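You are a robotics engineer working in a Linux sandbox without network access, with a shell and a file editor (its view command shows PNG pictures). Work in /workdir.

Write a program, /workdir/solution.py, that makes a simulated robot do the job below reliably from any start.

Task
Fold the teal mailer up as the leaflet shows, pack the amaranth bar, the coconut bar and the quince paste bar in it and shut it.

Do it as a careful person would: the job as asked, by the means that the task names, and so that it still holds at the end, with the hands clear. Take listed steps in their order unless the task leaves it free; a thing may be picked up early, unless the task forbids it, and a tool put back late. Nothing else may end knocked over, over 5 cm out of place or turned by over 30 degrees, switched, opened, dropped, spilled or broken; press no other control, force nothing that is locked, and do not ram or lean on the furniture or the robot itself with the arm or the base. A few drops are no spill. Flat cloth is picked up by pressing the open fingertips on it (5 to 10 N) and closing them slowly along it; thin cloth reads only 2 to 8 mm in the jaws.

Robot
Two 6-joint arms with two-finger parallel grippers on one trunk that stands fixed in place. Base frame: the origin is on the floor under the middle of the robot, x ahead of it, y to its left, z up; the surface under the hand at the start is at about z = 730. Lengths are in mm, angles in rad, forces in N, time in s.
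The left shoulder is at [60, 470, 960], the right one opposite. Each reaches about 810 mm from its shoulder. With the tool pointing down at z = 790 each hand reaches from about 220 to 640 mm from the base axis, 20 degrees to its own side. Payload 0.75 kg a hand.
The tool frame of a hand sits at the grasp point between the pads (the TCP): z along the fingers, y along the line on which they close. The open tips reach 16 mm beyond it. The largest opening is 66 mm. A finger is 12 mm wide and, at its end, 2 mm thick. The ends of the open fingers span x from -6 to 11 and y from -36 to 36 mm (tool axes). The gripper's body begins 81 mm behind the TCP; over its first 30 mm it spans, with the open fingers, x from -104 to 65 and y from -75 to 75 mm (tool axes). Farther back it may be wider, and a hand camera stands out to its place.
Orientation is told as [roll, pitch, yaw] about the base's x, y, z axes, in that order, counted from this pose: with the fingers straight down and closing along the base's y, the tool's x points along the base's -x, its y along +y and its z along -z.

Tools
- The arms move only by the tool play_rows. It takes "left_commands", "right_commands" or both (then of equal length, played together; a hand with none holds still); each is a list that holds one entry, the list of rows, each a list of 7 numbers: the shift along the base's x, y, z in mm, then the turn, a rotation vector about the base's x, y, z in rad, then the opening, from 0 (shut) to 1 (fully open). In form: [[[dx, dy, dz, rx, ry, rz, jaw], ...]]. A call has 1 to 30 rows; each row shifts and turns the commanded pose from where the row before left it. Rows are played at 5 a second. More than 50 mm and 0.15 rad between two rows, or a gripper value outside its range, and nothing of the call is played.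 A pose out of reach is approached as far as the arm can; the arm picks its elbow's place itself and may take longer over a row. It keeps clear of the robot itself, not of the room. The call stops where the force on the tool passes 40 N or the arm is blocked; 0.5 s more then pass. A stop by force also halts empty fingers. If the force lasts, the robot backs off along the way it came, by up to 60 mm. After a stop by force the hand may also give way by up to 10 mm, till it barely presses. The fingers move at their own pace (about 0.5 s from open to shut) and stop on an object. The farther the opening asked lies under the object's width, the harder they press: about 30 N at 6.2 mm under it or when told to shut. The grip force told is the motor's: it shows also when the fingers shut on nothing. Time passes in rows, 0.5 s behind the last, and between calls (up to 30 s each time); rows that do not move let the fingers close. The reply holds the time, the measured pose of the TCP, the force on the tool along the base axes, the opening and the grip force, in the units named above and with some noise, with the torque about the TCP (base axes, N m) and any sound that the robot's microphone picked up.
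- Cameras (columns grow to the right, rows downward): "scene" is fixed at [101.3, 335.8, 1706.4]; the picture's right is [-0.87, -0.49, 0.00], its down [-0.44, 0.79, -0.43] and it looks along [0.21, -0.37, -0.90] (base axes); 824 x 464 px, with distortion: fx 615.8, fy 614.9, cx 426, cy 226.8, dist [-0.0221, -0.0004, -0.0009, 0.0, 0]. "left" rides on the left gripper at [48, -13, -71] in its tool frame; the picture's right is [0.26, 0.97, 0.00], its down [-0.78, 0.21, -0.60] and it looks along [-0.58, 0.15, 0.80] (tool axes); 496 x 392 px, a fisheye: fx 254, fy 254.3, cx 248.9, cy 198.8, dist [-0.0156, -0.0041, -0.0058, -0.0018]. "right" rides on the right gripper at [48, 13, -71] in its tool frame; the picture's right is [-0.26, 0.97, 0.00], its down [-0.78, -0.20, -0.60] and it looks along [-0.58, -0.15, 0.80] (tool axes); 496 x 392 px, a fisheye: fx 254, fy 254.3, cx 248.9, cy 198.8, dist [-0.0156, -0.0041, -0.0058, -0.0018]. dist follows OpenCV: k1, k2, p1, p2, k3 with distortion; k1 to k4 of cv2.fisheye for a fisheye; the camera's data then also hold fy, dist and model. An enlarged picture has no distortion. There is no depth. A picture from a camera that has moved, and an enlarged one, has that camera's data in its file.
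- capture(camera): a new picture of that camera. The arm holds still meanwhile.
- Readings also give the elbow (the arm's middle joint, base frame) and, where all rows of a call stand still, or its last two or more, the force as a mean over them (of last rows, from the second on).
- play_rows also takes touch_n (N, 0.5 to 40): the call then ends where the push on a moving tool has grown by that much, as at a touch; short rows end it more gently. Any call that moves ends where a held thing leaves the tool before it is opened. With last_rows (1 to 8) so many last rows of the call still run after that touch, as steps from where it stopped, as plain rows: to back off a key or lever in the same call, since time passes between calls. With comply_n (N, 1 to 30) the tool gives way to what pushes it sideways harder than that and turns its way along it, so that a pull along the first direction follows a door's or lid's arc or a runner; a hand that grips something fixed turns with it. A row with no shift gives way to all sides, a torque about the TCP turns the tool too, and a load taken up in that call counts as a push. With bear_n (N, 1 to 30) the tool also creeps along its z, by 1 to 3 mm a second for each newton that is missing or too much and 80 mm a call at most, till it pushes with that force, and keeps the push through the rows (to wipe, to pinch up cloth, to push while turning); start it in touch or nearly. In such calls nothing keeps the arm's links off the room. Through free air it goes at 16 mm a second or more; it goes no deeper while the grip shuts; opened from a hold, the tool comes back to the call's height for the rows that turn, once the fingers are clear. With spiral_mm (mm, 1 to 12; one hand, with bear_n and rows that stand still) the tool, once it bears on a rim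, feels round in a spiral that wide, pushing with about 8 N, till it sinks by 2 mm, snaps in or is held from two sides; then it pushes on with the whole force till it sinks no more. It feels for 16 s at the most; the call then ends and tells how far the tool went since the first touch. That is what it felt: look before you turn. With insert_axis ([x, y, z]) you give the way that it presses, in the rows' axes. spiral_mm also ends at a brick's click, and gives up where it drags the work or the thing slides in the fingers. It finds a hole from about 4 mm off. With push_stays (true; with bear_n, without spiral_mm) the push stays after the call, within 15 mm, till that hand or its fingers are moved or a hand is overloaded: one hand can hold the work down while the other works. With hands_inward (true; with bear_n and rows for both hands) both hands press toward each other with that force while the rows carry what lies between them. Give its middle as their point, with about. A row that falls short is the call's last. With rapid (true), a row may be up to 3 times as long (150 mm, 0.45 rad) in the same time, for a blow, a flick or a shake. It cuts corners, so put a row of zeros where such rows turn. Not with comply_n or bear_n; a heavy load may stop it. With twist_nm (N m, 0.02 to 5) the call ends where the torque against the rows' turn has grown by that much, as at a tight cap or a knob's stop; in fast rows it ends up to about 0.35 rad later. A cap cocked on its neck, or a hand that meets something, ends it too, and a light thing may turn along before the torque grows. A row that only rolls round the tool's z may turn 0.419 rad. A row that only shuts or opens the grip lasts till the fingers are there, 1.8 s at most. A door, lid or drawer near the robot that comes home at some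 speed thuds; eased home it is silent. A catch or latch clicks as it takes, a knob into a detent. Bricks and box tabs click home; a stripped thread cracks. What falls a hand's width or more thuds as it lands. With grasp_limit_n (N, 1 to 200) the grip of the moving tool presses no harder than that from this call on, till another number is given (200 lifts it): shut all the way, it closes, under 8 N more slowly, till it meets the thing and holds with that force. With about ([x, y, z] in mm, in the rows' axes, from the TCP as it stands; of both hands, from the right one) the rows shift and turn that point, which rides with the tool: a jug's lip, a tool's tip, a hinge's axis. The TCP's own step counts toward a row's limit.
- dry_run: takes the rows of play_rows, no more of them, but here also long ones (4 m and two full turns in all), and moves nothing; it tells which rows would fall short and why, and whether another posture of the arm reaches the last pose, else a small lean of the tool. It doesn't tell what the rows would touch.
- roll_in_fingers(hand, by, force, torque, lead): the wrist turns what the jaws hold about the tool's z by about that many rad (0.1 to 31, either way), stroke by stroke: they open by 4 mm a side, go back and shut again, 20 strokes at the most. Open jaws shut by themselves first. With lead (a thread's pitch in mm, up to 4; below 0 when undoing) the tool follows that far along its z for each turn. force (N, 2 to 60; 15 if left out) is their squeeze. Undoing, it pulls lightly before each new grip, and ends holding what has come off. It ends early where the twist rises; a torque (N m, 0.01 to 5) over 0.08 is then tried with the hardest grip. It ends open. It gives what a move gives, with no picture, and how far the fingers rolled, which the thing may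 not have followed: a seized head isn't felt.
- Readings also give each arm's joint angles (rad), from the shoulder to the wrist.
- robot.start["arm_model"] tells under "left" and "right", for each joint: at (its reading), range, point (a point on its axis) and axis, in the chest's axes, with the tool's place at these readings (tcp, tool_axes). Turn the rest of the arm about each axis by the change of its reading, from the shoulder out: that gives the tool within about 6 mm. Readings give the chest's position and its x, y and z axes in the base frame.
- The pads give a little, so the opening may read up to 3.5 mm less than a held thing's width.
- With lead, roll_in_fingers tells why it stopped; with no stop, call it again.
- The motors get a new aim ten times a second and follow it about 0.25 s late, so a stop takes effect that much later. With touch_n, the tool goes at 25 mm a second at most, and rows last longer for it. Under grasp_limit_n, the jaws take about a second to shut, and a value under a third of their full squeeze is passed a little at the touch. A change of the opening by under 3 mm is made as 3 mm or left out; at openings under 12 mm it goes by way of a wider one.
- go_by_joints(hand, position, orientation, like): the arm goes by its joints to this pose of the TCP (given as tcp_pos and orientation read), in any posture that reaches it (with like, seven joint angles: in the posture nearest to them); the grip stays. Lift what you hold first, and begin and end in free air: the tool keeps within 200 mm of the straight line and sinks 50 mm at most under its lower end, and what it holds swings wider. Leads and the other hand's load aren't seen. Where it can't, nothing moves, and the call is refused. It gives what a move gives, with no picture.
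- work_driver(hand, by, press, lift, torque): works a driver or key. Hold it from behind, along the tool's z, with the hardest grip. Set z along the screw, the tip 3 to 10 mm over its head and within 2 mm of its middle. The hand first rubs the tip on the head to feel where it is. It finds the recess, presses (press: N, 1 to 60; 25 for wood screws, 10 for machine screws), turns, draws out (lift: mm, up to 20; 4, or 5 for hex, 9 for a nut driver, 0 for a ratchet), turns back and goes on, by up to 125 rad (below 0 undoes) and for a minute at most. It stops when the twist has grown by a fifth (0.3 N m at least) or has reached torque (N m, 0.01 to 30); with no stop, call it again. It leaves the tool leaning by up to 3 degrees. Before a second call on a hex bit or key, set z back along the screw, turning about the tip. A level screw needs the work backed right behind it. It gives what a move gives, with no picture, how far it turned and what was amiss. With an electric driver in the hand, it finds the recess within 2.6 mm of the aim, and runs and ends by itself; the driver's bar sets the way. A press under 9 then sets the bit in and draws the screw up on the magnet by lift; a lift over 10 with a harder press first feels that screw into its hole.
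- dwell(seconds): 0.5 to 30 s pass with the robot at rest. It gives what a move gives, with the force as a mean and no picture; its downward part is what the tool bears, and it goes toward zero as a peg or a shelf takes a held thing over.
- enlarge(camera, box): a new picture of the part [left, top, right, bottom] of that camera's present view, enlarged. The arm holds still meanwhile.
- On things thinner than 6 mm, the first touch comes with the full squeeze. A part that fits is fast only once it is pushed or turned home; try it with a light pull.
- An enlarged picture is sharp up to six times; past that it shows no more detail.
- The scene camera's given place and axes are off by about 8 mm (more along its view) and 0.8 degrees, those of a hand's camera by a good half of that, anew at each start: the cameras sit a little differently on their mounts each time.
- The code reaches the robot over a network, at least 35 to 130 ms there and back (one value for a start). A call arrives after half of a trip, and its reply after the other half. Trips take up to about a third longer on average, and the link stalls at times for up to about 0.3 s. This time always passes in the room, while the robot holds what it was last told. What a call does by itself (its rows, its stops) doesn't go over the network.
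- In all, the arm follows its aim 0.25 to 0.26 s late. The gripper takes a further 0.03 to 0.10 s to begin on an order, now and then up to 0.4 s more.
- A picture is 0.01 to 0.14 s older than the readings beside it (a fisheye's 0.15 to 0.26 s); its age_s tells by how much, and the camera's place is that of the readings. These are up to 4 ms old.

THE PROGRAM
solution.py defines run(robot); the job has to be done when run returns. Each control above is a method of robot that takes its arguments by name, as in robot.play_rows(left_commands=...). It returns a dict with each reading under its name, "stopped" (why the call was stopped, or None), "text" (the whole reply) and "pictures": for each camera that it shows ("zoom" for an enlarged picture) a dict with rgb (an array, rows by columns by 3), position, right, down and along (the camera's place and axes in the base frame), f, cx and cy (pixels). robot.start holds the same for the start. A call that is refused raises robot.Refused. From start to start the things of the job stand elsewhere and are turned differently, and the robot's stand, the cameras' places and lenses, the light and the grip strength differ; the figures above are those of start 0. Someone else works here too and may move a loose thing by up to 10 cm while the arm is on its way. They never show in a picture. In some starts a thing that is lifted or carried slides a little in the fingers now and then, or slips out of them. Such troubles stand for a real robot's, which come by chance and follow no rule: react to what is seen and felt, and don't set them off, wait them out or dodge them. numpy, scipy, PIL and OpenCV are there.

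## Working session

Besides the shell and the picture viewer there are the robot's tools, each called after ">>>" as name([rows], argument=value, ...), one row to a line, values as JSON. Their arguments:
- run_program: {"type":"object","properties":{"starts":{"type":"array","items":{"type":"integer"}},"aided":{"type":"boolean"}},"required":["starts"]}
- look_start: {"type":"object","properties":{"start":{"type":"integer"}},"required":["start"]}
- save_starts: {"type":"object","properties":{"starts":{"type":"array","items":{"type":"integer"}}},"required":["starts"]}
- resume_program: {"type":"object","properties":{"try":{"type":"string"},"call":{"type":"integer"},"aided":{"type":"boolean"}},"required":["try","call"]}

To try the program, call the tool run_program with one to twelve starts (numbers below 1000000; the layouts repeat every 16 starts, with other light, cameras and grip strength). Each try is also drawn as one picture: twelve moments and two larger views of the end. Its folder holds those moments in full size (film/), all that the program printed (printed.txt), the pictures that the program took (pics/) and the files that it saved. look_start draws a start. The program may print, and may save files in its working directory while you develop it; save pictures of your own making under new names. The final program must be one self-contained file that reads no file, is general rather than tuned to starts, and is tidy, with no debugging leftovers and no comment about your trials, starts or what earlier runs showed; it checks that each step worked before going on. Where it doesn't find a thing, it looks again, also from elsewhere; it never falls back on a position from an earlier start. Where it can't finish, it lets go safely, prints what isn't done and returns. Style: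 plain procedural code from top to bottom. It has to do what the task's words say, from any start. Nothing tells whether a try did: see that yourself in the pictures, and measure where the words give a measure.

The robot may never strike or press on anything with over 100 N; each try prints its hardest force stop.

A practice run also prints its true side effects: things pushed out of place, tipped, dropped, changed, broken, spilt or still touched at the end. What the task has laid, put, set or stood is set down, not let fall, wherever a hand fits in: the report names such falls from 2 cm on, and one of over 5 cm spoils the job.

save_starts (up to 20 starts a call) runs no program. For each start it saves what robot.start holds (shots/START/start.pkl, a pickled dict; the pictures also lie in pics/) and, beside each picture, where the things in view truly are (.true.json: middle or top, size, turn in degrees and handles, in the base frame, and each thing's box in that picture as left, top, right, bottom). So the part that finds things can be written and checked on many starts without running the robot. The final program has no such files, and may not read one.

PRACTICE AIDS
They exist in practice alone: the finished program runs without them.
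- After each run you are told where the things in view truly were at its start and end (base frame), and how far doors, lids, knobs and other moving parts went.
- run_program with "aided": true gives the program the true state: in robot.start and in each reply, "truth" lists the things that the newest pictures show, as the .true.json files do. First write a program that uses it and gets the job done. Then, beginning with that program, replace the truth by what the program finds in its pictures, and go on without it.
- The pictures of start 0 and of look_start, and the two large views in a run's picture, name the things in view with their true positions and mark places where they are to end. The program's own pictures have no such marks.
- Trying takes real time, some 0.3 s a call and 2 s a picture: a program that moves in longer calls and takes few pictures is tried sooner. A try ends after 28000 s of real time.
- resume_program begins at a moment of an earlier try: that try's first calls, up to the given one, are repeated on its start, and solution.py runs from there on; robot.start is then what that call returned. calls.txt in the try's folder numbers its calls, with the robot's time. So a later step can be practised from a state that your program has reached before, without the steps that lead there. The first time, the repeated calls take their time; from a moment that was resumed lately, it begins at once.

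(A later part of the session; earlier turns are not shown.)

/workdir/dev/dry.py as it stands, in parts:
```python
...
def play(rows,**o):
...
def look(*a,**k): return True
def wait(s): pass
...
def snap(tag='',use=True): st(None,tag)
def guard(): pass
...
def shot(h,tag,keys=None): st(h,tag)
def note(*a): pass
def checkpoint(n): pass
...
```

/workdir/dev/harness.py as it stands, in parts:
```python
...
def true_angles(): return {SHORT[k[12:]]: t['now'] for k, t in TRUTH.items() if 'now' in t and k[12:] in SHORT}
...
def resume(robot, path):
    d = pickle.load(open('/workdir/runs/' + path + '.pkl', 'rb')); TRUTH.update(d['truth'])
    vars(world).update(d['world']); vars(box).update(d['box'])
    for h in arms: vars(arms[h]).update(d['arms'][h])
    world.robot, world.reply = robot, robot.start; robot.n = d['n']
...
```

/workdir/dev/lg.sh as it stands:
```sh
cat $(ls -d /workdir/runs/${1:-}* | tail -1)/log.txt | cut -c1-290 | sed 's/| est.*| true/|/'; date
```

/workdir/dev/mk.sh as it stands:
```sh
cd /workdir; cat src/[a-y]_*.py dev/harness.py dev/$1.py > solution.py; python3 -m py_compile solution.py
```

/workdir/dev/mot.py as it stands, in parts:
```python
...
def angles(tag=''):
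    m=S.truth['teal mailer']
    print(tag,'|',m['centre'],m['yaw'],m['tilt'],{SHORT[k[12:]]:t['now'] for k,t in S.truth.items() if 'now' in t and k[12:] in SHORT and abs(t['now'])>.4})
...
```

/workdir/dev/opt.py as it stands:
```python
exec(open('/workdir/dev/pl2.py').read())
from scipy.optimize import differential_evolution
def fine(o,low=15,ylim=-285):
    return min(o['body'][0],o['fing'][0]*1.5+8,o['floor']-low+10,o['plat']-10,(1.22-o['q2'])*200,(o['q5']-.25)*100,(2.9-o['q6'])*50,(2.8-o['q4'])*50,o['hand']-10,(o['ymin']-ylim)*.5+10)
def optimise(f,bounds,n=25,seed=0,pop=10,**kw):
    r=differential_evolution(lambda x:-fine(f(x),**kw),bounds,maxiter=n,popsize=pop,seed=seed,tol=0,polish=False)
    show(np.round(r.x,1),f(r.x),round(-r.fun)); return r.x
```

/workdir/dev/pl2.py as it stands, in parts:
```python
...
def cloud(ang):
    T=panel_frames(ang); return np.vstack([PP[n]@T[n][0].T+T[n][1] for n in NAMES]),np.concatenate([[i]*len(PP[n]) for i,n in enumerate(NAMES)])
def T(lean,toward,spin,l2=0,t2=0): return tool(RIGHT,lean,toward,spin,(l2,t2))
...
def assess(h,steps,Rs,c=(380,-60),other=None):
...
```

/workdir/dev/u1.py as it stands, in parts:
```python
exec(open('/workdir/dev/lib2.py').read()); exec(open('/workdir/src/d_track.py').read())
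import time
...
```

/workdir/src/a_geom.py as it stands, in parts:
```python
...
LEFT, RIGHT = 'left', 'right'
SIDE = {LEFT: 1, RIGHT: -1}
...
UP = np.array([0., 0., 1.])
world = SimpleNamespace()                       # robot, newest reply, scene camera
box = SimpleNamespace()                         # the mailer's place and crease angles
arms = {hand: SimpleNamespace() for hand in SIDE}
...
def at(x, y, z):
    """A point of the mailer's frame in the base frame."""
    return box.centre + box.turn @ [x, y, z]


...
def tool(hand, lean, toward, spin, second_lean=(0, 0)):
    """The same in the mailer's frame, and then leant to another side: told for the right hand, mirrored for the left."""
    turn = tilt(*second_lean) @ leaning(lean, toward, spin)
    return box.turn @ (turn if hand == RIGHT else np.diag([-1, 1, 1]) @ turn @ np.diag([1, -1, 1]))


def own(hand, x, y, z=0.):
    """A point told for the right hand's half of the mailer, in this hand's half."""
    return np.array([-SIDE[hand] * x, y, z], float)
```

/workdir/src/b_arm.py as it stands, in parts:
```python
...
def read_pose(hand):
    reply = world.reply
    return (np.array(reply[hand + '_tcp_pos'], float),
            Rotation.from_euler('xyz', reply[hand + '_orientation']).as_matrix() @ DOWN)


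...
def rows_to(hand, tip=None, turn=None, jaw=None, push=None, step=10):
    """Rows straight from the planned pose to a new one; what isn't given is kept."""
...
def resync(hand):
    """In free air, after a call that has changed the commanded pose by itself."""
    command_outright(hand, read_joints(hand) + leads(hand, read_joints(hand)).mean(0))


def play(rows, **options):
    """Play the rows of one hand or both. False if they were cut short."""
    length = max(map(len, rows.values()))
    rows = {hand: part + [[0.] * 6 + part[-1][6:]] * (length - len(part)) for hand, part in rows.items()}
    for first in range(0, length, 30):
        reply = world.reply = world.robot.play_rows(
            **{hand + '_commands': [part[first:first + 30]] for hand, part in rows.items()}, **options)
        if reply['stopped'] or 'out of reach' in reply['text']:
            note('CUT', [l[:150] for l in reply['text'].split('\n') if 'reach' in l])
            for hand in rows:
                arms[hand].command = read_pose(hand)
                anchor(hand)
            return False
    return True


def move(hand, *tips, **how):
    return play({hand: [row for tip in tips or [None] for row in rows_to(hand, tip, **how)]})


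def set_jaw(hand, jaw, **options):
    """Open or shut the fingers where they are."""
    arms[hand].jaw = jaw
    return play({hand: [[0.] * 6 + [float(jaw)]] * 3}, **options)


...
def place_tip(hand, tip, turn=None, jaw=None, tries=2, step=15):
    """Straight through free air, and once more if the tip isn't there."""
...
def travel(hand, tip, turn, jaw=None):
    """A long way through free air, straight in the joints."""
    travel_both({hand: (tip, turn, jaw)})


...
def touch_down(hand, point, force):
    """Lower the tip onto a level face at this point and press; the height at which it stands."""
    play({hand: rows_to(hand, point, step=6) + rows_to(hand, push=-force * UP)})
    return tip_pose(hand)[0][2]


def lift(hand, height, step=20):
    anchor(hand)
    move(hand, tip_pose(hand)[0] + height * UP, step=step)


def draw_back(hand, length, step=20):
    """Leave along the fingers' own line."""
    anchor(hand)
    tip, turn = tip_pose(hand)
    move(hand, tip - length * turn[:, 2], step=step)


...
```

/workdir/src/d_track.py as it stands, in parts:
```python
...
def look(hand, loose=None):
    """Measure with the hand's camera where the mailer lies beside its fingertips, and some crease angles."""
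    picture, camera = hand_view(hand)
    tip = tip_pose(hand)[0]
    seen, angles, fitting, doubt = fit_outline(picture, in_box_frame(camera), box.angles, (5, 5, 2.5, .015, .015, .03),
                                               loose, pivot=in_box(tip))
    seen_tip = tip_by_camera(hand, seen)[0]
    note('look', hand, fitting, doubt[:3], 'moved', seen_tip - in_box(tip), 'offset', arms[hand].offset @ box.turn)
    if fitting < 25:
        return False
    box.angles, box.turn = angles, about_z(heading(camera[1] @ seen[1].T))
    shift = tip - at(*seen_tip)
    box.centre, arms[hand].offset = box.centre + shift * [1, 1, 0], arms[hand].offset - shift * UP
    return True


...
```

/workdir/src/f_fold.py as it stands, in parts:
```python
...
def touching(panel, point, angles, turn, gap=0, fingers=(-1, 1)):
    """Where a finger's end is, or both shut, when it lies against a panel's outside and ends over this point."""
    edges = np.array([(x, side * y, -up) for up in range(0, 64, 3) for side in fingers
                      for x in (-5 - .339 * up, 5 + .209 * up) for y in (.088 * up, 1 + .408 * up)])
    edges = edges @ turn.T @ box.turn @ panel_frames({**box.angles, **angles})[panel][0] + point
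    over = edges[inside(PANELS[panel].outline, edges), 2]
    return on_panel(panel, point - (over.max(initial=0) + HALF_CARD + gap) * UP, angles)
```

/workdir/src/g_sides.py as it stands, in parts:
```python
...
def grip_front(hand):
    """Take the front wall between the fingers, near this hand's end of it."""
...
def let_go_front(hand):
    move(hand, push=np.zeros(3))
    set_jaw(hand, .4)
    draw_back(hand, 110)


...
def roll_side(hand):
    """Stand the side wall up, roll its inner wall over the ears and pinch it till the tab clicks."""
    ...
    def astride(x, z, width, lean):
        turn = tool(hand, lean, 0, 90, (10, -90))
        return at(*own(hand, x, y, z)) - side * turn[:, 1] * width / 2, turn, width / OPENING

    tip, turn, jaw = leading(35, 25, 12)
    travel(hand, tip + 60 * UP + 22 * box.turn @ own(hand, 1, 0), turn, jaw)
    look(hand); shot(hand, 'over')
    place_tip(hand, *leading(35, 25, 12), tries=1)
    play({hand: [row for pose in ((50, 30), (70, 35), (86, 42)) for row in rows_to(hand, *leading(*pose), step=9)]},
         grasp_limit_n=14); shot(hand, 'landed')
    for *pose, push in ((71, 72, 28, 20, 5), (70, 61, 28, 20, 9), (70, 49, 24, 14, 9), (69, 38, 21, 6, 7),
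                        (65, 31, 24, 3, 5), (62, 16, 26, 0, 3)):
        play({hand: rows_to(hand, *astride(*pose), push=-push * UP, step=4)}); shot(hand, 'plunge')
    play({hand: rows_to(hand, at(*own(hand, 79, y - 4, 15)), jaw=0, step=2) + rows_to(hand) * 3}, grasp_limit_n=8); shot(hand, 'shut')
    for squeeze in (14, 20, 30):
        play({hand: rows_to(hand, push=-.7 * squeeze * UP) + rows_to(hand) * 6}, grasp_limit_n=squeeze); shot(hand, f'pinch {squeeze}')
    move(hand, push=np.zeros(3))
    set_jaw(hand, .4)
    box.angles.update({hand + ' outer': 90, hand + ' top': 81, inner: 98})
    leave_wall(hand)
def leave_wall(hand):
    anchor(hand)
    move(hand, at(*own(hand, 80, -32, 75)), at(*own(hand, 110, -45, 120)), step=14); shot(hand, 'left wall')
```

```bash
cd /workdir; sh dev/lg.sh
```

```text
look left 70 [1.2 0.5 1.7] moved [ 3.   1.7 -0.4] offset [0. 0. 0.]
[162 t=324] gripped tuck=103 lid=8 front=86 back=83 [371.0, -52.0] -89.0 0 tip [-29.2 -58.   45.1] miss [2.2 1.4 0.3] F [-3 -2  3] w 2.6
look left 47 [0.8 0.2 1.6] moved [0.5 0.6 1.4] offset [ 0.   0.  -0.4]
look right 182 [0.4 0.3 0.3] moved [-1.7  4.7 -0.5] offset [0.4 0.1 0.5]
[172 t=355] right back ear front=83 back=69 RBear=86 [370.0, -50.0] -89.0 0 tip [136.4  -5.8  79.6] miss [-1.   0.1  1.6] F [-3  3 -3] w 0.0
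look right 148 [0.4 0.6 0.7] moved [ 1.7  1.  -1.6] offset [0.4 0.1 0. ]
[180 t=382] right front ear RFear=91 [370.0, -49.0] -89.0 0 tip [139.8 -29.6  81.1] miss [-0.5 -1.  -0.9] F [-2  3 -4] w 0.0
look right 73 [0.9 0.5 1.2] moved [-2.8 -1.3 -1. ] offset [ 0.4  0.1 -1.6]
[190 t=399] gripped front=88 [366.0, -53.0] -89.0 0 tip [ 30.  -58.1  45.2] miss [-1.9  1.3  0.7] F [ 2 -1  4] w 2.6
look right 46 [1.  0.3 1.8] moved [-2.7  0.7  3. ] offset [ 0.4  0.1 -2.5]
look left 137 [0.4 0.3 0.5] moved [4.8 5.6 0.5] offset [0. 0. 1.]
[200 t=432] left back ear LBear=93 front=85 back=65 [365.0, -54.0] -89.0 0 tip [-135.1    3.6   86.4] miss [1.6 0.2 0.3] F [ 4  3 -3] w 0.0
look left 108 [0.4 0.7 1.1] moved [-0.7  1.3 -2.1] offset [0.  0.  1.5]
[208 t=459] left front ear LFear=93 [365.0, -54.0] -89.0 0 tip [-139.9  -31.6   80.6] miss [ 1.3 -1.7 -1.3] F [ 3  3 -4] w 0.0
[213 t=468] nudging back=92 [365.0, -54.0] -89.0 0 tip [-30.7  43.1 139.7] miss [-0.7 -0.4 -3.8] F [ 6  6 -1] w 0.0
[216 t=472] nudged back=85 [365.0, -54.0] -89.0 0 tip [-66.5  88.9 182.6] miss [-0.2 -0.7 -5.2] F [ 5  7 -1] w 0.0
CHECKPOINT c7 after call 217 clock 473.7
look left 89 [0.4 1.  0.7] moved [-1.7 -0.6 -0.3] offset [ 0.   0.  -0.6]
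[226 t=488] prised Linner=12 front=87 [365.0, -57.0] -90.0 0 tip [-177.6  -26.5   55.4] miss [ 0.3  0.9 -0.5] F [ 5  3 -2] w 40.0
[229 t=495] up Louter=91 Ltop=20 Linner=34 [365.0, -57.0] -90.0 0 tip [-26.8 -23.7  97.7] miss [1.5 0.9 1.4] F [-7 -4  1] w 40.0
[233 t=503] raised Louter=49 Ltop=8 Linner=16 [365.0, -57.0] -90.0 0 tip [-122.2  -21.8  136. ] miss [1.7 2.5 1.1] F [ 0  0 -3] w 40.0
CHECKPOINT c8 after call 233 clock 502.6
look left 67 [0.8 0.9 0.9] moved [-4.4 -3.5  4.9] offset [0.  0.  1.4]
[236 t=504] over  [365.0, -57.0] -90.0 0 tip [-216.9  -21.1  101. ] miss [0. 0. 0.] F [ 3  4 -2] w 28.1
[239 t=510] landed Louter=91 Ltop=17 Linner=24 [365.0, -57.0] -90.0 0 tip [-87.9 -14.9  79.6] miss [-0.6  2.3 -0.9] F [-7 -3  2] w 27.8
[241 t=512] plunge Ltop=46 Linner=35 [365.0, -57.0] -90.0 0 tip [-81.7 -15.3  69.1] miss [2.4 1.9 1.9] F [-3  0  7] w 28.5
[243 t=514] plunge LBear=99 Louter=86 Ltop=79 [365.0, -57.0] -90.0 0 tip [-83.4 -16.9  58.7] miss [-0.2  0.2  2.4] F [ 2  2 14] w 28.9
[245 t=515] plunge LFear=89 LBear=89 Louter=89 Ltop=98 Linner=63 back=86 [365.0, -57.0] -90.0 0 tip [-82.2 -20.   41.5] miss [-0.6 -2.5 -4.6] F [-1 -3  6] w 24.4
[247 t=517] plunge  [365.0, -57.0] -90.0 0 tip [-78.4 -21.   34.4] miss [ 1.  -3.2 -2.5] F [-2 -3  5] w 22.2
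[249 t=519] plunge  [365.0, -57.0] -90.0 0 tip [-76.8 -20.   26.1] miss [ 0.1 -2.1 -4.3] F [-5 -3  3] w 25.2
[251 t=521] plunge  [365.0, -57.0] -90.0 0 tip [-74.1 -18.4  17.6] miss [ 0.9 -0.4  1.6] F [-7 -5  7] w 26.3
[253 t=523] shut Ltop=94 Linner=68 [364.0, -56.0] -89.0 0 tip [-75.6 -21.1  17.4] miss [3.4 0.9 2.4] F [11  6 -2] w 24.8
[255 t=526] pinch 14 Ltop=86 Linner=80 [364.0, -56.0] -89.0 0 tip [-77.  -21.3  17.1] miss [2.  0.7 2.1] F [ 7  5 15] w 21.5
[257 t=528] pinch 20 Ltop=78 Linner=103 [364.0, -56.0] -89.0 0 tip [-83.3 -23.6  11.3] miss [-4.3 -1.6 -3.7] F [ 6  5 13] w 8.5
[259 t=530] pinch 30  [364.0, -56.0] -89.0 0 tip [-83.3 -23.7  11. ] miss [-4.3 -1.7 -4. ] F [ 5  4 20] w 8.1
[263 t=536] left wall Ltop=80 Linner=99 [364.0, -57.0] -90.0 0 tip [-110.9  -45.1  119. ] miss [-0.9 -0.1 -1. ] F [ 6  2 -2] w 26.3
CHECKPOINT c9 after call 263 clock 536.5
  TEXT 264 heard: click
look left 23 [2.5 0.5 2.2] moved [-3.2 -2.3 -0.8] offset [0.  0.  6.4]
[275 t=573] gripped back=88 [363.0, -52.0] -89.0 0 tip [-28.1 -58.1  46.3] miss [2.3 0.6 0.4] F [-3 -2  2] w 2.6
[277 t=576] carried front=88 [377.0, 35.0] -89.0 0 tip [-30.7 -59.6  45.8] miss [-0.3 -0.9 -0.1] F [ 4  4 -4] w 2.6
look left 19 [1.4 0.4 2.4] moved [ 5.9 -0.6  1.1] offset [0.  0.  6.4]
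[280 t=577] pressed  [376.0, 35.0] -89.0 0 tip [-31.  -59.1  45.6] miss [-0.6 -0.3 -0.2] F [ 2  0 22] w 2.6
CHECKPOINT c11 after call 280 clock 577.1
look right 68 [0.5 1.  0.9] moved [ 8.2  4.1 -1.6] offset [0.4 0.1 0.5]
[289 t=590] prised Rinner=15 [377.0, 37.0] -89.0 0 tip [177.  -25.9  55.6] miss [-0.8  1.4 -0.2] F [-3  4 -2] w 39.6
[292 t=597] up Rtop=16 Rinner=39 [377.0, 37.0] -89.0 0 tip [ 27.7 -24.2  96.7] miss [-0.6  0.5  0.4] F [ 5 -3  3] w 39.6
[296 t=604] raised Router=49 Rtop=5 Rinner=20 [377.0, 37.0] -89.0 0 tip [124.5 -22.7 133.2] miss [ 0.2  0.5 -1.7] F [-1  0 -3] w 39.6
CHECKPOINT c12 after call 296 clock 604.1
look right 33 [0.8 0.7 0.9] moved [-5.7  2.9  2.3] offset [0.4 0.1 0. ]
[299 t=606] over  [377.0, 37.0] -89.0 0 tip [207.5 -12.6  99. ] miss [0. 0. 0.] F [-3  4  0] w 28.1
[302 t=612] landed Router=88 RBear=89 [377.0, 37.0] -89.0 0 tip [ 87.8 -16.4  80.3] miss [ 0.5  0.8 -0.1] F [ 4 -2  2] w 28.1
[304 t=614] plunge Router=90 Rtop=18 Rinner=33 [377.0, 37.0] -89.0 0 tip [ 83.7 -17.2  68.9] miss [-0.5 -0.   1.6] F [ 5 -3  8] w 28.1
[306 t=615] plunge Router=84 Rtop=85 [377.0, 37.0] -89.0 0 tip [ 83.4 -17.3  57.1] miss [ 0.2 -0.1  0.8] F [ 0  1 14] w 28.9
[308 t=618] plunge RFear=89 Router=89 Rtop=99 Rinner=61 [377.0, 37.0] -89.0 0 tip [ 77.2 -18.8  49.1] miss [-4.4 -1.3  2.9] F [-3  1  9] w 24.8
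[310 t=620] plunge  [377.0, 37.0] -89.0 0 tip [ 73.3 -21.3  39.8] miss [-6.1 -3.5  2.9] F [-3 -1  7] w 22.9
[312 t=621] plunge  [377.0, 37.0] -89.0 0 tip [ 71.  -21.4  34.1] miss [-6.  -3.5  3.7] F [-1 -3  7] w 22.6
[314 t=623] plunge  [377.0, 37.0] -89.0 0 tip [ 67.9 -20.4  21.4] miss [-7.1 -2.4  5.4] F [ 0 -3  7] w 26.3
[316 t=625] shut Rtop=96 Rinner=65 [375.0, 35.0] -90.0 0 tip [ 68.5 -23.8  21.1] miss [-10.5  -1.8   6.1] F [-14   5   0] w 22.9
[318 t=627] pinch 14 Rtop=95 Rinner=67 [375.0, 35.0] -90.0 0 tip [ 68.6 -24.1  20.9] miss [-10.4  -2.1   5.9] F [-11   6  12] w 21.8
[320 t=630] pinch 20 Rinner=69 [375.0, 34.0] -90.0 0 tip [ 69.  -24.5  20.7] miss [-10.   -2.5   5.7] F [-11   6  15] w 21.5
[322 t=632] pinch 30 Rtop=90 Rinner=74 [375.0, 34.0] -90.0 0 tip [ 69.6 -24.5  20.7] miss [-9.4 -2.5  5.7] F [-14   7  21] w 20.4
[326 t=638] left wall Rtop=57 Rinner=57 [376.0, 35.0] -90.0 0 tip [110.9 -46.  118. ] miss [ 0.9 -1.  -2. ] F [-4  3 -2] w 26.6
CHECKPOINT c13 after call 326 clock 638.2
[327 t=638] end (83) | [376.0, 35.0] -90.0 0 LFear=89 LBear=89 Louter=90 Ltop=80 Linner=99 tuck=103 lid=7 front=89 back=89 RFear=88 Rou
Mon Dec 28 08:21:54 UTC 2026
```

```bash
cd /workdir; for r in 045 046; do echo "## $r"; sed -n '/^def body/,$p' runs/${r}_start15/solution.py; grep -v '^ *$' runs/${r}_start15/log.txt | cut -c1-200 | paste - - | sed 's/toe \[[^]]*\]//; s/  */ /g'; done
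```

```text
## 045
def body(robot):
    resume(robot, '044_start15/c9'); hand = LEFT; y = -16
    play({hand: rows_to(hand, jaw=.45, push=0 * UP) + rows_to(hand) * 2}); shot(hand, 'opened')
    move(hand, at(*own(hand, 71, y, 16)), step=4); shot(hand, 'low')
    play({hand: rows_to(hand, at(*own(hand, 76, y, 17)), jaw=.25, step=2) + rows_to(hand, at(*own(hand, 80, y, 19)), jaw=0, step=2) + rows_to(hand) * 4}); shot(hand, 'pinched')
    move(hand, push=4 * UP); shot(hand, 'up')
    move(hand, push=-8 * UP); shot(hand, 'down 8')
    move(hand, push=-18 * UP); shot(hand, 'down 18')
    move(hand, push=0 * UP)
    play({hand: rows_to(hand, jaw=.4) * 4}); shot(hand, 'open'); checkpoint('c10')
opened {'outer': 88.3, 'top': 86.4, 'inner': 61.6, 'front ear': 89.1, 'back ear': 89.2} [367.0, -47.0] -89.0 grip 0.2	 tip [-72. -15.6 29.5] plan [-80. -16. 19.] F [-0.4 -1.1 -0.9] w 30.0
low {'outer': 90.2, 'top': 89.0, 'inner': 65.3, 'front ear': 91.9, 'back ear': 90.1} [367.0, -47.0] -89.0 grip 2.0	 tip [-70.6 -15.2 17.5] plan [-71. -16. 16.] F [-8.8 -3.5 3.6] w 30.0
pinched {'outer': 89.9, 'top': 70.9, 'inner': 109.2, 'front ear': 89.5, 'back ear': 89.5} [367.0, -47.0] -89.0 grip 20.6	 tip [-80.9 -15. 18.2] plan [-80. -16. 19.] F [ 9.8 4.8 -6.6] w 8.5
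up {'outer': 89.9, 'top': 70.3, 'inner': 109.8, 'front ear': 89.5, 'back ear': 89.5} [368.0, -47.0] -89.0 grip 20.6	 tip [-80.9 -14.7 20.4] plan [-80. -16. 19.] F [ -7.2 -5.6 -12. ] w 8.5
down 8 {'outer': 89.9, 'top': 70.7, 'inner': 109.4, 'front ear': 89.5, 'back ear': 89.5} [367.0, -47.0] -89.0 grip 20.6	 tip [-80.9 -14.9 18.2] plan [-80. -16. 19.] F [ 9.6 6.5 14.1] w 8.5
down 18 {'outer': 89.8, 'top': 73.8, 'inner': 106.4, 'front ear': 89.5, 'back ear': 89.5} [367.0, -47.0] -89.0 grip 20.9	 tip [-81.1 -14.9 17.8] plan [-80. -16. 19.] F [13.7 8.6 21. ] w 8.5
 TEXT 276 stopped in row 1 (right hand): the force on the tool passed its limit at 40 N (the readings are from after the stop); the commanded pose is now the measured one	CUT []
open {'outer': 89.8, 'top': 69.6, 'inner': 108.6, 'front ear': 89.5, 'back ear': 89.5} [368.0, -48.0] -89.0 grip 0.0	 tip [-78.6 -13. 20.9] plan [-78.6 -13. 20.9] F [ 2.4 1.7 -0.1] w 26.3
CHECKPOINT c10 after call 277 clock 544.9	
## 046
def body(robot):
    resume(robot, '045_start15/c10'); hand = LEFT; y = -8
    box.angles.update({'left outer': 90, 'left top': 70, 'left inner': 109})
    move(RIGHT, push=-10 * UP)
    move(hand, at(*own(hand, 84, -18, 80)), step=12); shot(hand, 'out')
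    turn = tool(hand, 12, 0, 20, (14, -90))
    travel(hand, at(*own(hand, 130, -30, 110)), tool(hand, 25, 0, 60, (14, -90)), 0)
    travel(hand, at(*own(hand, 95, y, 85)), turn, 0); look(hand); shot(hand, 'over')
    place_tip(hand, at(*own(hand, 77, y, 70)))
    move(hand, at(*own(hand, 77, y, 62.5)), step=3); shot(hand, 'on')
    for f in (8, 14, 20, 26):
        move(hand, push=-f * UP); shot(hand, f'down {f}')
    note(world.reply['text'], list(world.reply))
    move(hand, push=0 * UP); lift(hand, 25); shot(hand, 'off'); checkpoint('c11')
out {'outer': 89.8, 'top': 69.8, 'inner': 108.1, 'front ear': 89.4, 'back ear': 89.5} [373.0, -49.0] -86.0 grip 0.0	 tip [-79. -15.4 89.7] plan [-84. -18. 80.] F [ 0.3 0.5 -2.1] w 26.3
look left 54 [0.6 0.6 0.4] moved [-1.1 0.1 -0.6] offset [0. 0. 0.7]	over {'outer': 89.7, 'top': 69.8, 'inner': 107.6, 'front ear': 89.4, 'back ear': 89.4} [373.0, -49.0] -86.0 grip 23.8
 tip [-92.1 -6.2 93.2] plan [-92.1 -6.2 93.2] F [-4.6 -3.7 1. ] w 0.0	on {'outer': 89.7, 'top': 69.8, 'inner': 107.2, 'front ear': 89.4, 'back ear': 89.4} [373.0, -49.0] -86.0 grip 23.0
 tip [-77.8 -9. 63.7] plan [-77. -8. 62.5] F [1.9 0.9 1.7] w 0.0	down 8 {'outer': 89.6, 'top': 71.0, 'inner': 106.0, 'front ear': 89.4, 'back ear': 89.4} [373.0, -49.0] -86.0 grip 22.9
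 tip [-80.3 -9.3 61.6] plan [-77. -8. 62.5] F [ 1.2 0.7 14.2] w 0.0	down 14 {'outer': 89.6, 'top': 71.2, 'inner': 105.7, 'front ear': 89.4, 'back ear': 89.4} [373.0, -49.0] -86.0 grip 23.6
 tip [-80.6 -9.3 61.5] plan [-77. -8. 62.5] F [ 6.9 3.6 18.6] w 0.0	down 20 {'outer': 89.5, 'top': 71.4, 'inner': 105.4, 'front ear': 89.4, 'back ear': 89.4} [373.0, -49.0] -86.0 grip 23.7
 tip [-81.8 -9.3 61.5] plan [-77. -8. 62.5] F [ 5.3 3.1 25.5] w 0.0	down 26 {'outer': 89.5, 'top': 71.6, 'inner': 105.2, 'front ear': 89.4, 'back ear': 89.4} [373.0, -49.0] -86.0 grip 23.8
 tip [-83.8 -9.4 61.5] plan [-77. -8. 62.5] F [ 6.6 5.3 32.1] w 0.0	clock: 562.5
left_tcp_pos: [356.1, 42.0, 809.0]	left_orientation: [0.236, -0.121, -1.86]
left_ft_force: [5.6, -6.3, 32.1]	left_wrist_torque: [0.02, -0.16, -0.15]
left_width: 0.0	left_gripper_force: 23.8
left_joint angles: [0.99, 0.614, 0.0, 1.555, -0.093, 0.717, -0.796]	left_elbow: [181.9, 285.0, 1171.0]
right_tcp_pos: [371.3, -66.0, 777.0]	right_orientation: [0.074, 0.499, -1.812]
right_ft_force: [1.6, 0.5, -2.0]	right_wrist_torque: [-0.05, 0.07, 0.02]
right_width: 0.0	right_gripper_force: 0.0
right_joint angles: [0.855, 0.593, 0.0, 1.819, 0.565, 0.29, 2.176]	right_elbow: [203.0, -306.0, 1174.9]
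left joints allow a turn about the tool's z of: [2.269, -3.84]	chest position: [-0.4, -0.0, 960.0]
chest axes: [[1.0, 0.0, 0.0004], [0.0, 1.0, 0.0001], [-0.0004, -0.0001, 1.0]]	stops so far: 1, the hardest at 40 N ['stopped', 'text', 'clock', 'left_tcp_pos', 'left_orientation', 'left_ft_force', 'left_wrist_torque', 'left_width', 'left_gripper_force', 'left_joint angles', 'le
off {'outer': 89.6, 'top': 70.3, 'inner': 106.4, 'front ear': 89.4, 'back ear': 89.4} [373.0, -47.0] -85.0 grip 23.3	 tip [-71.9 -2.7 98.9] plan [-74.4 -3.8 95.8] F [ 0.5 -0.8 -3.7] w 0.0
CHECKPOINT c11 after call 299 clock 566.0	
```

```bash
cd /workdir; cat > dev/p11.py <<'E'
exec(open('/workdir/dev/opt.py').read())
base={'tuck':104,'front':88.5,'back':88.5,'lid':7,'right back ear':90,'right front ear':90,'left back ear':90,'left front ear':90}
for h in SIDE: base.update({h+' outer':90,h+' top':81,h+' inner':98})
def mir(R): return np.diag([-1,1,1])@R@np.diag([1,-1,1])
H=(LEFT,(-31,-53,46),mir(T(37,0,180,2,-90)),.05)
E=[(0,7),(40,16),(90,10),(130,2),(168,-3)]
CL=[cloud({**base,'right wing':e,'lid':l}) for e,l in E]
def f(x,c=(380,25)):
    R=T(*x[:3]); s=[]
    for (e,l),cl in zip(E,CL):
        box.angles={**base,'lid':l}
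        s.append((touching('right wing',np.array([110,110.6+x[3],0.]),{'right wing':e},R),cl,0,('right wing',),False))
    s.append((s[2][0]-50*R[:,2],CL[2],0,('right wing',),False))
    o=assess(RIGHT,s,R,c=c,other=H); o2=assess(RIGHT,s,R,c=(c[0],-c[1]))
    for k in('q5',): o[k]=min(o[k],o2[k])
    for k in('q2','q4','q6'): o[k]=max(o[k],o2[k])
    o['tips']=[np.round(k[0]).astype(int).tolist() for k in s[:5]]; return o
for sp in ((-60,60),(-130,-40),(40,130)): optimise(f,[(40,88),(-45,0),sp,(36,55)],n=12,pop=8)
E
python3 dev/p11.py
```

```text
18 [ 76. -16.  59.  38.] body=39(rail/right top@4) fing=7(lid@4) floor=38 plat=43 q5=0.91 q2=0.74 q6=2.2 q4=2.4 hand=99 deep=-1 ymin=-205 ymax=-109 tips=[[110, 64, 98], [105, 24, 90], [75, 10, 91], [50, 21, 96], [36, 42, 98]]
18 [  71.  -18. -108.   48.] body=42(rail/tuck@4) fing=7(lid@4) floor=60 plat=70 q5=0.76 q2=0.67 q6=1.3 q4=2.4 hand=99 deep=0 ymin=999 ymax=-999 tips=[[110, 62, 108], [105, 22, 101], [75, 8, 101], [51, 21, 107], [36, 43, 108]]
20 [ 64. -16.  72.  37.] body=35(rail/tuck@4) fing=8(lid@4) floor=61 plat=48 q5=0.64 q2=0.65 q6=2.2 q4=2.3 hand=99 deep=-1 ymin=999 ymax=-999 tips=[[110, 65, 97], [105, 25, 90], [75, 10, 90], [51, 21, 96], [36, 42, 97]]
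```

```bash
cd /workdir; python3 - <<'E'
s=open('src/g_sides.py').read()
s=s.replace("    look(hand); shot(hand, 'over')\n","    shot(hand, 'over')\n")
a=s.index("                        (65, 31, 24, 3, 5)"); b=s.index("    move(hand, push=np.zeros(3))\n    set_jaw(hand, .4)\n    box.angles")
s=s[:a]+'''                        (63, 30, 26, 3, 4), (56, 13, 30, 0, 2)):
        play({hand: rows_to(hand, *astride(*pose), push=-push * UP, step=4)}); shot(hand, 'plunge')
    play({hand: rows_to(hand, at(*own(hand, 77, y - 4, 16)), jaw=.2, push=np.zeros(3), step=2) + rows_to(hand) * 2}, grasp_limit_n=30); shot(hand, 'half')
    for push in (14, 22):
        move(hand, push=-push * UP); shot(hand, 'down')
        play({hand: rows_to(hand, at(*own(hand, 80, y - 4, 16)), jaw=0, step=2) + rows_to(hand) * 6}); shot(hand, f'pinch {push}')
'''+s[b:]
open('src/g_sides.py','w').write(s)
open('src/h_lid.py','w').write('''

# ---------------------------------------------------------------- the lid

def fold_wing(hand, top=165):
    name, turn = hand + ' wing', tool(hand, 64, -16, 72)
    lid = box.angles['lid']

    def place(angle, give=0, gap=0):
        return touching(name, own(hand, 110, 148), {name: angle, 'lid': lid + give}, turn, gap)

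    travel(hand, place(0, 0, 10) - 70 * turn[:, 2], turn, 0)
    look(hand)
    place_tip(hand, place(0, 0, 10), tries=1)
    move(hand, *[place(*pose) for pose in ((0, 0), (20, 8), (45, 8), (70, 5), (90, 2))], step=9); shot(hand, 'wing 90')
    move(hand, *[place(*pose) for pose in ((115, -2), (140, -6), (top, -9))], step=9); shot(hand, 'wing top')
    wait(15)
    move(hand, *[place(angle, -4, 3) for angle in (135, 110, 85)], step=12)
    draw_back(hand, 70)
    box.angles[name] = 95; shot(hand, name)
''')
E
cat > dev/f15.py <<'E'
def body(robot):
    resume(robot, '050_start15/c12')
    roll_side(RIGHT); checkpoint('c13')
    fold_wing(RIGHT); guard(); checkpoint('c14')
    travel(RIGHT, at(190, -60, 150), tool(RIGHT, 50, 0, 120)); let_go_front(LEFT)
    grip_front(RIGHT); move(RIGHT, push=-12 * UP)
    fold_wing(LEFT); checkpoint('c15')
    let_go_front(RIGHT)
    turn = tool(RIGHT, 40, 0, 90)
    travel(RIGHT, at(130, 10, 110), turn, 0); look(RIGHT); place_tip(RIGHT, at(82, 10, 68)); touch_down(RIGHT, at(81, 10, 61), 10); shot(RIGHT, 'top held')
    hand = LEFT; turn = tool(hand, 38, 0, 0, (8, 90))
    def place(angle, gap=0): return touching('lid', own(hand, 10, 195), {'lid': angle}, turn, gap)
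    travel(hand, at(*own(hand, 190, 70, 170)), turn, 0)
    travel(hand, place(-8, 8) - 45 * turn[:, 2], turn); place_tip(hand, place(-8, 8), tries=1)
    for A in ((10, 25, 40), (50, 56), (62, 68), (75, 82), (90,)):
        move(hand, *[place(a) for a in A], step=7); shot(hand, f'lid {A[-1]}'); snap('', False)
    for f in (6, 12, 20):
        move(hand, push=-f * UP); shot(hand, f'press {f}')
    wait(10); move(hand, push=0 * UP); lift(hand, 8); shot(hand, 'off 8'); lift(hand, 20); shot(hand, 'off 28'); draw_back(hand, 90); shot(hand, 'off'); snap('', False)
    wait(20); shot(hand, 'later'); checkpoint('c16')
E
sh dev/mk.sh f15; python3 dev/dry.py "{'lid 40':{'lid':40},'lid 56':{'lid':56},'lid 90':{'lid':90}}" | cut -c1-150 | grep -v '^-- p[il]'
```

```text
r travel 4 body (92, 'cube/right wing') fing (21, 'right inner') hand 99 low 99 plat 83 q2 0.33 q3 1.81 q5 0.61 q4 0.5 q6 2.9
-- over
r place_tip 5 body (41, 'rail/right inner') fing (39, 'right inner') hand 99 low 95 plat 59 q2 0.45 q3 2.01 q5 0.46 q4 0.6 q6 2.9
r  14 body (39, 'cube/right wing') fing (-6, 'right inner') hand 81 low 99 plat 50 q2 0.49 q3 1.74 q5 0.48 q4 0.5 q6 2.9
-- landed
-- half
-- down
-- down
-- left wall
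-- wing 90
r  6 body (5, 'cube/right wing') fing (-8, 'right wing') hand 99 low 66 plat 63 q2 0.66 q3 1.82 q5 0.59 q4 2.3 q6 2.2
-- wing top
r  6 body (7, 'cube/right wing') fing (1, 'right wing') hand 99 low 69 plat 65 q2 0.63 q3 1.88 q5 0.60 q4 2.3 q6 2.1
-- right wing
l  3 body (6, 'rail/tuck') fing (-4, 'front') hand 99 low 64 plat 66 q2 0.54 q3 1.97 q5 0.44 q4 1.4 q6 1.2
l draw_back 6 body (7, 'rail/tuck') fing (9, 'front') hand 99 low 79 plat 65 q2 0.49 q3 2.01 q5 0.45 q4 1.4 q6 1.4
r place_tip 4 body (2, 'rail/right wing') fing (8, 'right inner') hand 99 low 64 plat 62 q2 0.62 q3 1.79 q5 0.36 q4 1.1 q6 1.5
-- gripped
r  3 body (2, 'rail/right wing') fing (-2, 'front') hand 99 low 64 plat 63 q2 0.62 q3 1.79 q5 0.36 q4 1.1 q6 1.5
-- wing 90
l  6 body (5, 'cube/left wing') fing (-6, 'left wing') hand 99 low 66 plat 67 q2 0.60 q3 1.98 q5 0.77 q4 2.2 q6 2.1
-- wing top
l  6 body (7, 'cube/left wing') fing (1, 'left wing') hand 99 low 69 plat 68 q2 0.58 q3 2.03 q5 0.79 q4 2.2 q6 2.1
-- left wing
r  3 body (2, 'rail/right wing') fing (-2, 'front') hand 99 low 64 plat 63 q2 0.62 q3 1.79 q5 0.36 q4 1.1 q6 1.5
r  11 body (87, 'cube/lid') fing (45, 'right wing') hand 99 low 99 plat 72 q2 0.42 q3 1.88 q5 0.50 q4 1.0 q6 3.0
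r  5 body (34, 'rail/tuck') fing (6, 'right top') hand 99 low 90 plat 92 q2 0.59 q3 1.76 q5 0.55 q4 1.1 q6 3.0
r  5 body (28, 'rail/tuck') fing (0, 'right top') hand 99 low 83 plat 92 q2 0.61 q3 1.76 q5 0.54 q4 1.1 q6 2.9
-- top held
-- lid 40
-- 
-- lid 56
-- 
-- lid 68
-- 
-- lid 82
-- 
-- lid 90
-- 
-- press 6
-- press 12
-- press 20
-- off 8
-- off 28
-- off
-- 
-- later
```

```bash
cd /workdir; sed -i 's/turn = tool(RIGHT, 40, 0, 90)/turn = tool(RIGHT, 40, 0, -90)/; s/travel(RIGHT, at(130, 10, 110), turn, 0)/travel(RIGHT, at(175, -20, 130), turn, 0); travel(RIGHT, at(125, 10, 110), turn, 0)/' dev/f15.py; sh dev/mk.sh f15; python3 dev/dry.py "{'lid 40':{'lid':40},'lid 56':{'lid':56},'lid 90':{'lid':90}}" | cut -c1-150 | grep -v '^--' | tail -4
```

```text
r  3 body (2, 'rail/right wing') fing (-2, 'front') hand 99 low 64 plat 63 q2 0.62 q3 1.79 q5 0.36 q4 1.1 q6 1.5
l  6 body (5, 'cube/left wing') fing (-6, 'left wing') hand 99 low 66 plat 67 q2 0.60 q3 1.98 q5 0.77 q4 2.2 q6 2.1
l  6 body (7, 'cube/left wing') fing (1, 'left wing') hand 99 low 69 plat 68 q2 0.58 q3 2.03 q5 0.79 q4 2.2 q6 2.1
r  3 body (2, 'rail/right wing') fing (-2, 'front') hand 99 low 64 plat 63 q2 0.62 q3 1.79 q5 0.36 q4 1.1 q6 1.5
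```

>>> resume_program(try="050_start15", call=296, aided=true)

```text
start 15: the program ran to its end; ended at 812 s after 112 calls; force stops 0; side effects: gift box right inner is still touched; gift box flap is still touched; picture: runs/051_start15/film.png
truly, at the start (base frame, mm): teal mailer middle [295.0, -44.0, 731.0], turned -120.0 degrees; amaranth bar middle [446.0, 205.0, 738.0], turned -85.0 degrees; teal mailer inside top [299.0, -46.0, 733.0], turned -120.0 degrees; coconut bar middle [249.0, 225.0, 738.0], turned -98.0 degrees; quince paste bar middle [563.0, 185.0, 738.0], turned 134.0 degrees; teal mailer front wall middle [225.0, -5.0, 731.0], turned to 0.0 degrees (shut 90.0, open 0.0); teal mailer back wall middle [366.0, -85.0, 731.0], turned to -0.0 degrees (shut 90.0, open 0.0); teal mailer left outer wall middle [351.0, 54.0, 731.0], turned to -0.0 degrees (shut 90.0, open 0.0); teal mailer left inner wall middle [383.0, 110.0, 731.0], turned to -0.0 degrees (shut 90.0, open 0.0); teal mailer left front ear middle [277.0, 84.0, 731.0], turned to -0.0 degrees (shut 90.0, open 0.0); teal mailer right outer wall middle [239.0, -143.0, 731.0], turned to -0.0 degrees (shut 90.0, open 0.0); teal mailer left back ear middle [415.0, 5.0, 731.0], turned to 0.0 degrees (shut 90.0, open 0.0); teal mailer right front ear middle [175.0, -94.0, 731.0], turned to -0.0 degrees (shut 90.0, open 0.0); teal mailer left wall top middle [368.0, 82.0, 731.0], turned to -0.0 degrees (shut 90.0, open 0.0); teal mailer right back ear middle [314.0, -173.0, 731.0], turned to 0.0 degrees (shut 90.0, open 0.0); teal mailer right wall top middle [223.0, -171.0, 731.0], turned to -0.0 degrees (shut 90.0, open 0.0)
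truly, at the end (base frame, mm): teal mailer middle [347.0, -32.0, 731.0], turned -31.0 degrees; amaranth bar middle [446.0, 205.0, 738.0], turned -85.0 degrees; teal mailer inside top [349.0, -28.0, 733.0], turned -31.0 degrees; coconut bar middle [249.0, 225.0, 738.0], turned -98.0 degrees; quince paste bar middle [563.0, 185.0, 738.0], turned 134.0 degrees; teal mailer right inner wall middle [398.0, -62.0, 777.0], turned to 67.8 degrees (shut 90.0, open 0.0); teal mailer right wall top middle [421.0, -76.0, 792.0], turned to 63.7 degrees (shut 90.0, open 0.0); teal mailer right outer wall middle [421.0, -76.0, 761.0], turned to 84.1 degrees (shut 90.0, open 0.0); teal mailer front wall middle [321.0, -75.0, 761.0], turned to 90.9 degrees (shut 90.0, open 0.0); teal mailer right lid wing middle [443.0, -50.0, 839.0], turned to 22.2 degrees (shut 90.0, open 0.0); teal mailer back wall middle [373.0, 12.0, 761.0], turned to 91.3 degrees (shut 90.0, open 0.0); teal mailer lid middle [368.0, 4.0, 840.0], turned to 8.6 degrees (shut 90.0, open 0.0); teal mailer tuck flap middle [351.0, -24.0, 880.0], turned to 99.6 degrees (shut 90.0, open 0.0); teal mailer left inner wall middle [281.0, 8.0, 763.0], turned to 98.8 degrees (shut 90.0, open 0.0); teal mailer left wall top middle [278.0, 9.0, 791.0], turned to 80.4 degrees (shut 90.0, open 0.0); teal mailer left outer wall middle [275.0, 11.0, 761.0], turned to 89.6 degrees (shut 90.0, open 0.0)
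truly, parts that move: teal mailer front wall turns from 90 (shut) to 0 (open) degrees: 0 at the start, 0 to 91.3 on the way, 90.9 at the end; teal mailer back wall turns from 90 (shut) to 0 (open) degrees: -0 at the start, -0 to 92.3 on the way, 91.3 at the end; teal mailer left outer wall turns from 90 (shut) to 0 (open) degrees: -0 at the start, -0 to 90.6 on the way, 89.6 at the end; teal mailer left inner wall turns from 90 (shut) to 0 (open) degrees: -0 at the start, -0 to 102.9 on the way, 98.8 at the end; teal mailer left front ear turns from 90 (shut) to 0 (open) degrees: -0 at the start, -0.7 to 155.8 on the way, 89.5 at the end; teal mailer right outer wall turns from 90 (shut) to 0 (open) degrees: -0 at the start, -0 to 90.4 on the way, 84.1 at the end; teal mailer left back ear turns from 90 (shut) to 0 (open) degrees: 0 at the start, -1.1 to 155.4 on the way, 89.5 at the end; teal mailer right front ear turns from 90 (shut) to 0 (open) degrees: -0 at the start, -0.7 to 152.8 on the way, 89.4 at the end
```

```bash
cd /workdir; sh dev/lg.sh
```

```text
[298 t=606] over  [377.0, 37.0] -89.0 0 tip [212.8 -15.3  96.8] miss [0. 0. 0.] F [-2  4 -2] w 28.1
[301 t=611] landed Rtop=7 Router=90 RBear=90 [377.0, 37.0] -89.0 0 tip [ 88.  -16.3  79.7] miss [ 0.7  0.8 -0.8] F [ 5 -2  1] w 28.1
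[303 t=613] plunge Rinner=40 Rtop=19 [377.0, 37.0] -89.0 0 tip [ 84.6 -17.2  67.6] miss [ 0.4 -0.   0.3] F [ 1  0 10] w 28.5
[305 t=615] plunge Rtop=80 Router=83 [377.0, 37.0] -89.0 0 tip [ 85.7 -17.9  53.7] miss [ 2.6 -0.7 -2.6] F [ 1  3 10] w 28.5
[307 t=617] plunge Rinner=62 Rtop=98 RFear=89 Router=89 [377.0, 37.0] -89.0 0 tip [ 81.6 -20.3  43.2] miss [ 0.  -2.8 -3. ] F [-2  0  6] w 24.4
[309 t=619] plunge  [377.0, 37.0] -89.0 0 tip [ 77.4 -21.7  34.9] miss [-2.  -3.9 -2. ] F [-1 -2  6] w 22.2
[311 t=620] plunge  [377.0, 37.0] -89.0 0 tip [ 76.  -21.2  27.6] miss [ 0.  -3.3 -1.7] F [ 2 -3  4] w 25.5
[313 t=622] plunge  [377.0, 37.0] -89.0 0 tip [ 71.  -18.7  12.1] miss [-0.  -0.7 -0.9] F [ 4 -3  2] w 28.5
  TEXT 314 stopped in row 6 (right hand): the held thing left the tool; the commanded pose is now the measured one
CUT []
[315 t=624] half Rinner=109 Rtop=70 [377.0, 37.0] -89.0 0 tip [ 78.4 -18.7  12.7] miss [0. 0. 0.] F [-1  1  0] w 12.9
[317 t=626] down  [375.0, 34.0] -91.0 0 tip [ 81.  -24.5   7.7] miss [ 2.6 -5.8 -5. ] F [-7  2  4] w 13.3
[319 t=629] pinch 14  [373.0, 31.0] -92.0 1 tip [ 83.  -28.7   9.6] miss [ 3.  -6.7 -6.4] F [-8  5  1] w 8.9
[321 t=630] down  [371.0, 30.0] -93.0 0 tip [ 83.8 -31.1   8.4] miss [ 3.8 -9.1 -7.6] F [-7  1  5] w 8.9
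[323 t=632] pinch 22  [370.0, 30.0] -93.0 0 tip [ 84.2 -32.3   7.8] miss [  4.2 -10.3  -8.2] F [-8  4  8] w 8.9
[327 t=638] left wall  [377.0, 34.0] -89.0 2 tip [105.9 -42.7 130.8] miss [-4.1  2.3 10.8] F [-5  2 -2] w 26.6
CHECKPOINT c13 after call 327 clock 638.2
look right 24 [2.2 1.1 1.7] moved [4.4 1.3 3. ] offset [0.4 0.1 0. ]
[334 t=659] wing 90 front=91 Rinner=105 Rwing=41 Rtop=71 [376.0, 34.0] -92.0 6 tip [ 82.3  32.3 103.5] miss [ 6.9 17.1 11.2] F [8 3 3] w 0.0
[336 t=662] wing top Rwing=46 [387.0, 47.0] -82.0 5 tip [ 48.8  65.5 106.9] miss [11.8 20.9  9.3] F [11  0  3] w 0.0
[340 t=681] right wing Rwing=30 back=90 lid=7 [375.0, 35.0] -90.0 3 tip [139.8  12.9 151.3] miss [-2.8  4.2 12.2] F [-2  3 -3] w 0.0
CHECKPOINT c14 after call 340 clock 680.8
look right 22 [1.5 1.4 1.4] moved [  0.3 -12.6   2.5] offset [0.4 0.1 0. ]
[350 t=695] gripped Rwing=26 [399.0, 19.0] -83.0 0 tip [ 29.2 -62.1  48.9] miss [-2.4  0.9  0.8] F [0 0 2] w 0.0
look left 8 [3.8 2.2 1.9] moved [ 2.  -6.4  1.1] offset [0.  0.  6.4]
[356 t=706] wing 90 Rinner=104 [380.0, -1.0] -70.0 0 tip [-67.2  27.  117.8] miss [ 8.2 11.8 25.5] F [-1 -2 -3] w 0.0
[358 t=708] wing top  [377.0, -4.0] -67.0 0 tip [-29.   52.  112.9] miss [ 8.   7.3 15.4] F [-3 -3  1] w 0.0
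[362 t=727] left wing  [377.0, -4.0] -67.0 0 tip [-122.9   17.8  174.8] miss [ 9.2  9.3 23.6] F [ 3  4 -3] w 0.0
CHECKPOINT c15 after call 362 clock 726.9
look right 19 [1.1 1.5 1.1] moved [ 5.6 -0.   1.1] offset [0.4 0.1 0. ]
[372 t=741] top held tuck=97 [392.0, -1.0] -66.0 0 tip [91.1  7.3 49.3] miss [ 10.1  -2.7 -11.7] F [-2  3  9] w 0.0
[378 t=761] lid 40 Rinner=94 Rwing=25 Rtop=77 lid=13 [391.0, -1.0] -66.0 0 tip [ -6.8  28.8 149.6] miss [ 3.2 17.  19.1] F [ 3  6 -1] w 0.0
[379 t=761]  (12) | [391.0, -1.0] -66.0 0 front=91 LFear=90 Linner=99 Ltop=80 Louter=90 Rinner=94 Rwing=25 LBear=90 R
[381 t=764] lid 56 Rwing=23 [374.0, -7.0] -54.0 0 tip [ -7.3  11.2 134. ] miss [ 2.7 17.1 18.3] F [3 7 0] w 0.0
[382 t=764]  (11) | [374.0, -7.0] -54.0 0 front=91 LFear=90 Linner=99 Ltop=80 Louter=90 Rinner=93 Rwing=23 LBear=90 R
[384 t=766] lid 68 Rinner=92 [370.0, -9.0] -51.0 0 tip [ -7.5  -0.9 122.7] miss [ 2.5 15.5 21.3] F [-1  2  2] w 0.0
[385 t=766]  (10) | [370.0, -9.0] -51.0 0 front=91 LFear=90 Linner=99 Ltop=80 Louter=90 Rinner=92 Rwing=22 LBear=90 R
[387 t=768] lid 82 lid=10 [355.0, -21.0] -39.0 0 tip [ -6.3  -9.1 102.9] miss [ 3.7 15.5 20.5] F [1 1 4] w 0.0
[388 t=768]  (8) | [355.0, -21.0] -39.0 0 front=91 LFear=90 Linner=99 Ltop=80 Louter=90 Rinner=91 Rwing=22 LBear=90 R
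[390 t=769] lid 90 Rtop=79 [350.0, -26.0] -35.0 0 tip [ -6.5 -11.3  92.2] miss [ 3.5 15.8 21.4] F [0 1 2] w 0.0
[391 t=769]  (5) | [350.0, -26.0] -35.0 0 front=91 LFear=90 Linner=99 Ltop=80 Louter=90 Rinner=90 Rwing=22 LBear=90 R
[393 t=771] press 6 Rinner=90 [350.0, -27.0] -34.0 0 tip [-13.1  -7.8  82.4] miss [-0.8 12.6 11.6] F [1 3 2] w 0.0
[395 t=772] press 12  [350.0, -27.0] -34.0 0 tip [-17.6 -10.2  72.9] miss [-5.2 10.2  2.1] F [-1  2  1] w 0.0
[397 t=774] press 20 lid=9 [349.0, -27.0] -34.0 0 tip [-24.4 -15.3  61. ] miss [-12.1   5.1  -9.8] F [0 0 3] w 0.0
[401 t=787] off 8 Rinner=70 Rtop=62 tuck=99 Router=84 [347.0, -32.0] -31.0 0 tip [ -3.6   2.1 110.2] miss [ 2.7 12.2 12.8] F [ 0  0 -2] w 0.0
[403 t=788] off 28  [347.0, -32.0] -31.0 0 tip [  0.3  14.6 142.6] miss [ 3.9 12.5 12.4] F [-1 -1 -3] w 0.0
[405 t=790] off  [347.0, -32.0] -31.0 0 tip [-42.8  42.9 233.3] miss [ 6.1 10.3 17.5] F [5 6 1] w 0.0
[406 t=790]  (7) | [347.0, -32.0] -31.0 0 front=91 LFear=90 Linner=99 Ltop=80 Louter=90 Rinner=69 Rwing=22 LBear=90 R
[408 t=811] later Rinner=68 Rtop=64 [347.0, -32.0] -31.0 0 tip [-46.   49.4 236.6] miss [ 4.9  9.1 20.8] F [2 3 0] w 0.0
CHECKPOINT c16 after call 408 clock 811.2
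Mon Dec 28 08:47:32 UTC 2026
```

```bash
cd /workdir; python3 - <<'E'
s=open('src/b_arm.py').read()
a=s.index("            for hand in rows:\n                arms[hand].command = read_pose(hand)"); b=s.index("            return False")
s=s[:a]+"            recover()\n"+s[b:]
s=s.replace('''def play(rows''','''def recover():
    """A stop changes the commands of both hands: set them anew, where the hands are."""
    for hand in SIDE:
        resync(hand)


def play(rows''')
open('src/b_arm.py','w').write(s)
s=open('src/d_track.py').read()
s=s.replace("if fitting < 25:","if fitting < 55:")
open('src/d_track.py','w').write(s)
s=open('dev/f15.py').read()
a=s.index("    roll_side"); b=s.index("    fold_wing(RIGHT)")
s=s[:a]+'''    world.robot.n = 315; hand = RIGHT; box.angles.update({'right outer': 90, 'right top': 70, 'right inner': 109})
    arms[hand].jaw, arms[hand].turn = .2, tool(hand, 0, 0, 90, (10, -90)); out = box.turn @ own(hand, 1, 0)
    recover(); shot(RIGHT, 'resynced'); shot(LEFT, 'resynced'); note(world.reply['text'][-300:])
    move(LEFT, push=-12 * UP); shot(LEFT, 'pressing')
    def top(tag): shot(hand, tag); a = true_angles(); note('     ', a['right outer'], a['right top'], a['right inner']); return a['right top'] > 79
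    move(hand, at(*own(hand, 80, -20, 18)), step=3); top('raised')
    for grip, side, down in ((14, 0, 14), (14, 0, 22), (14, 8, 22), (14, 8, 27), (20, 12, 27), (30, 0, 28)):
        set_jaw(hand, 0, grasp_limit_n=grip); move(hand, push=side * out - down * UP); wait(1)
        if top(f'{grip} {side} {down}'): break
    move(hand, push=0 * UP); set_jaw(hand, .4); box.angles.update({'right top': 81, 'right inner': 98}); leave_wall(hand); checkpoint('c13')
    if not top('free'): return
    guard()
'''+s[b:]
s=s.replace("fold_wing(LEFT); checkpoint","vars(world).pop('home'); guard(); fold_wing(LEFT); guard(); checkpoint").replace("snap('', False)\n    for f","guard()\n    for f")
open('dev/f15.py','w').write(s)
E
sh dev/mk.sh f15
```

```text
(no output)
```

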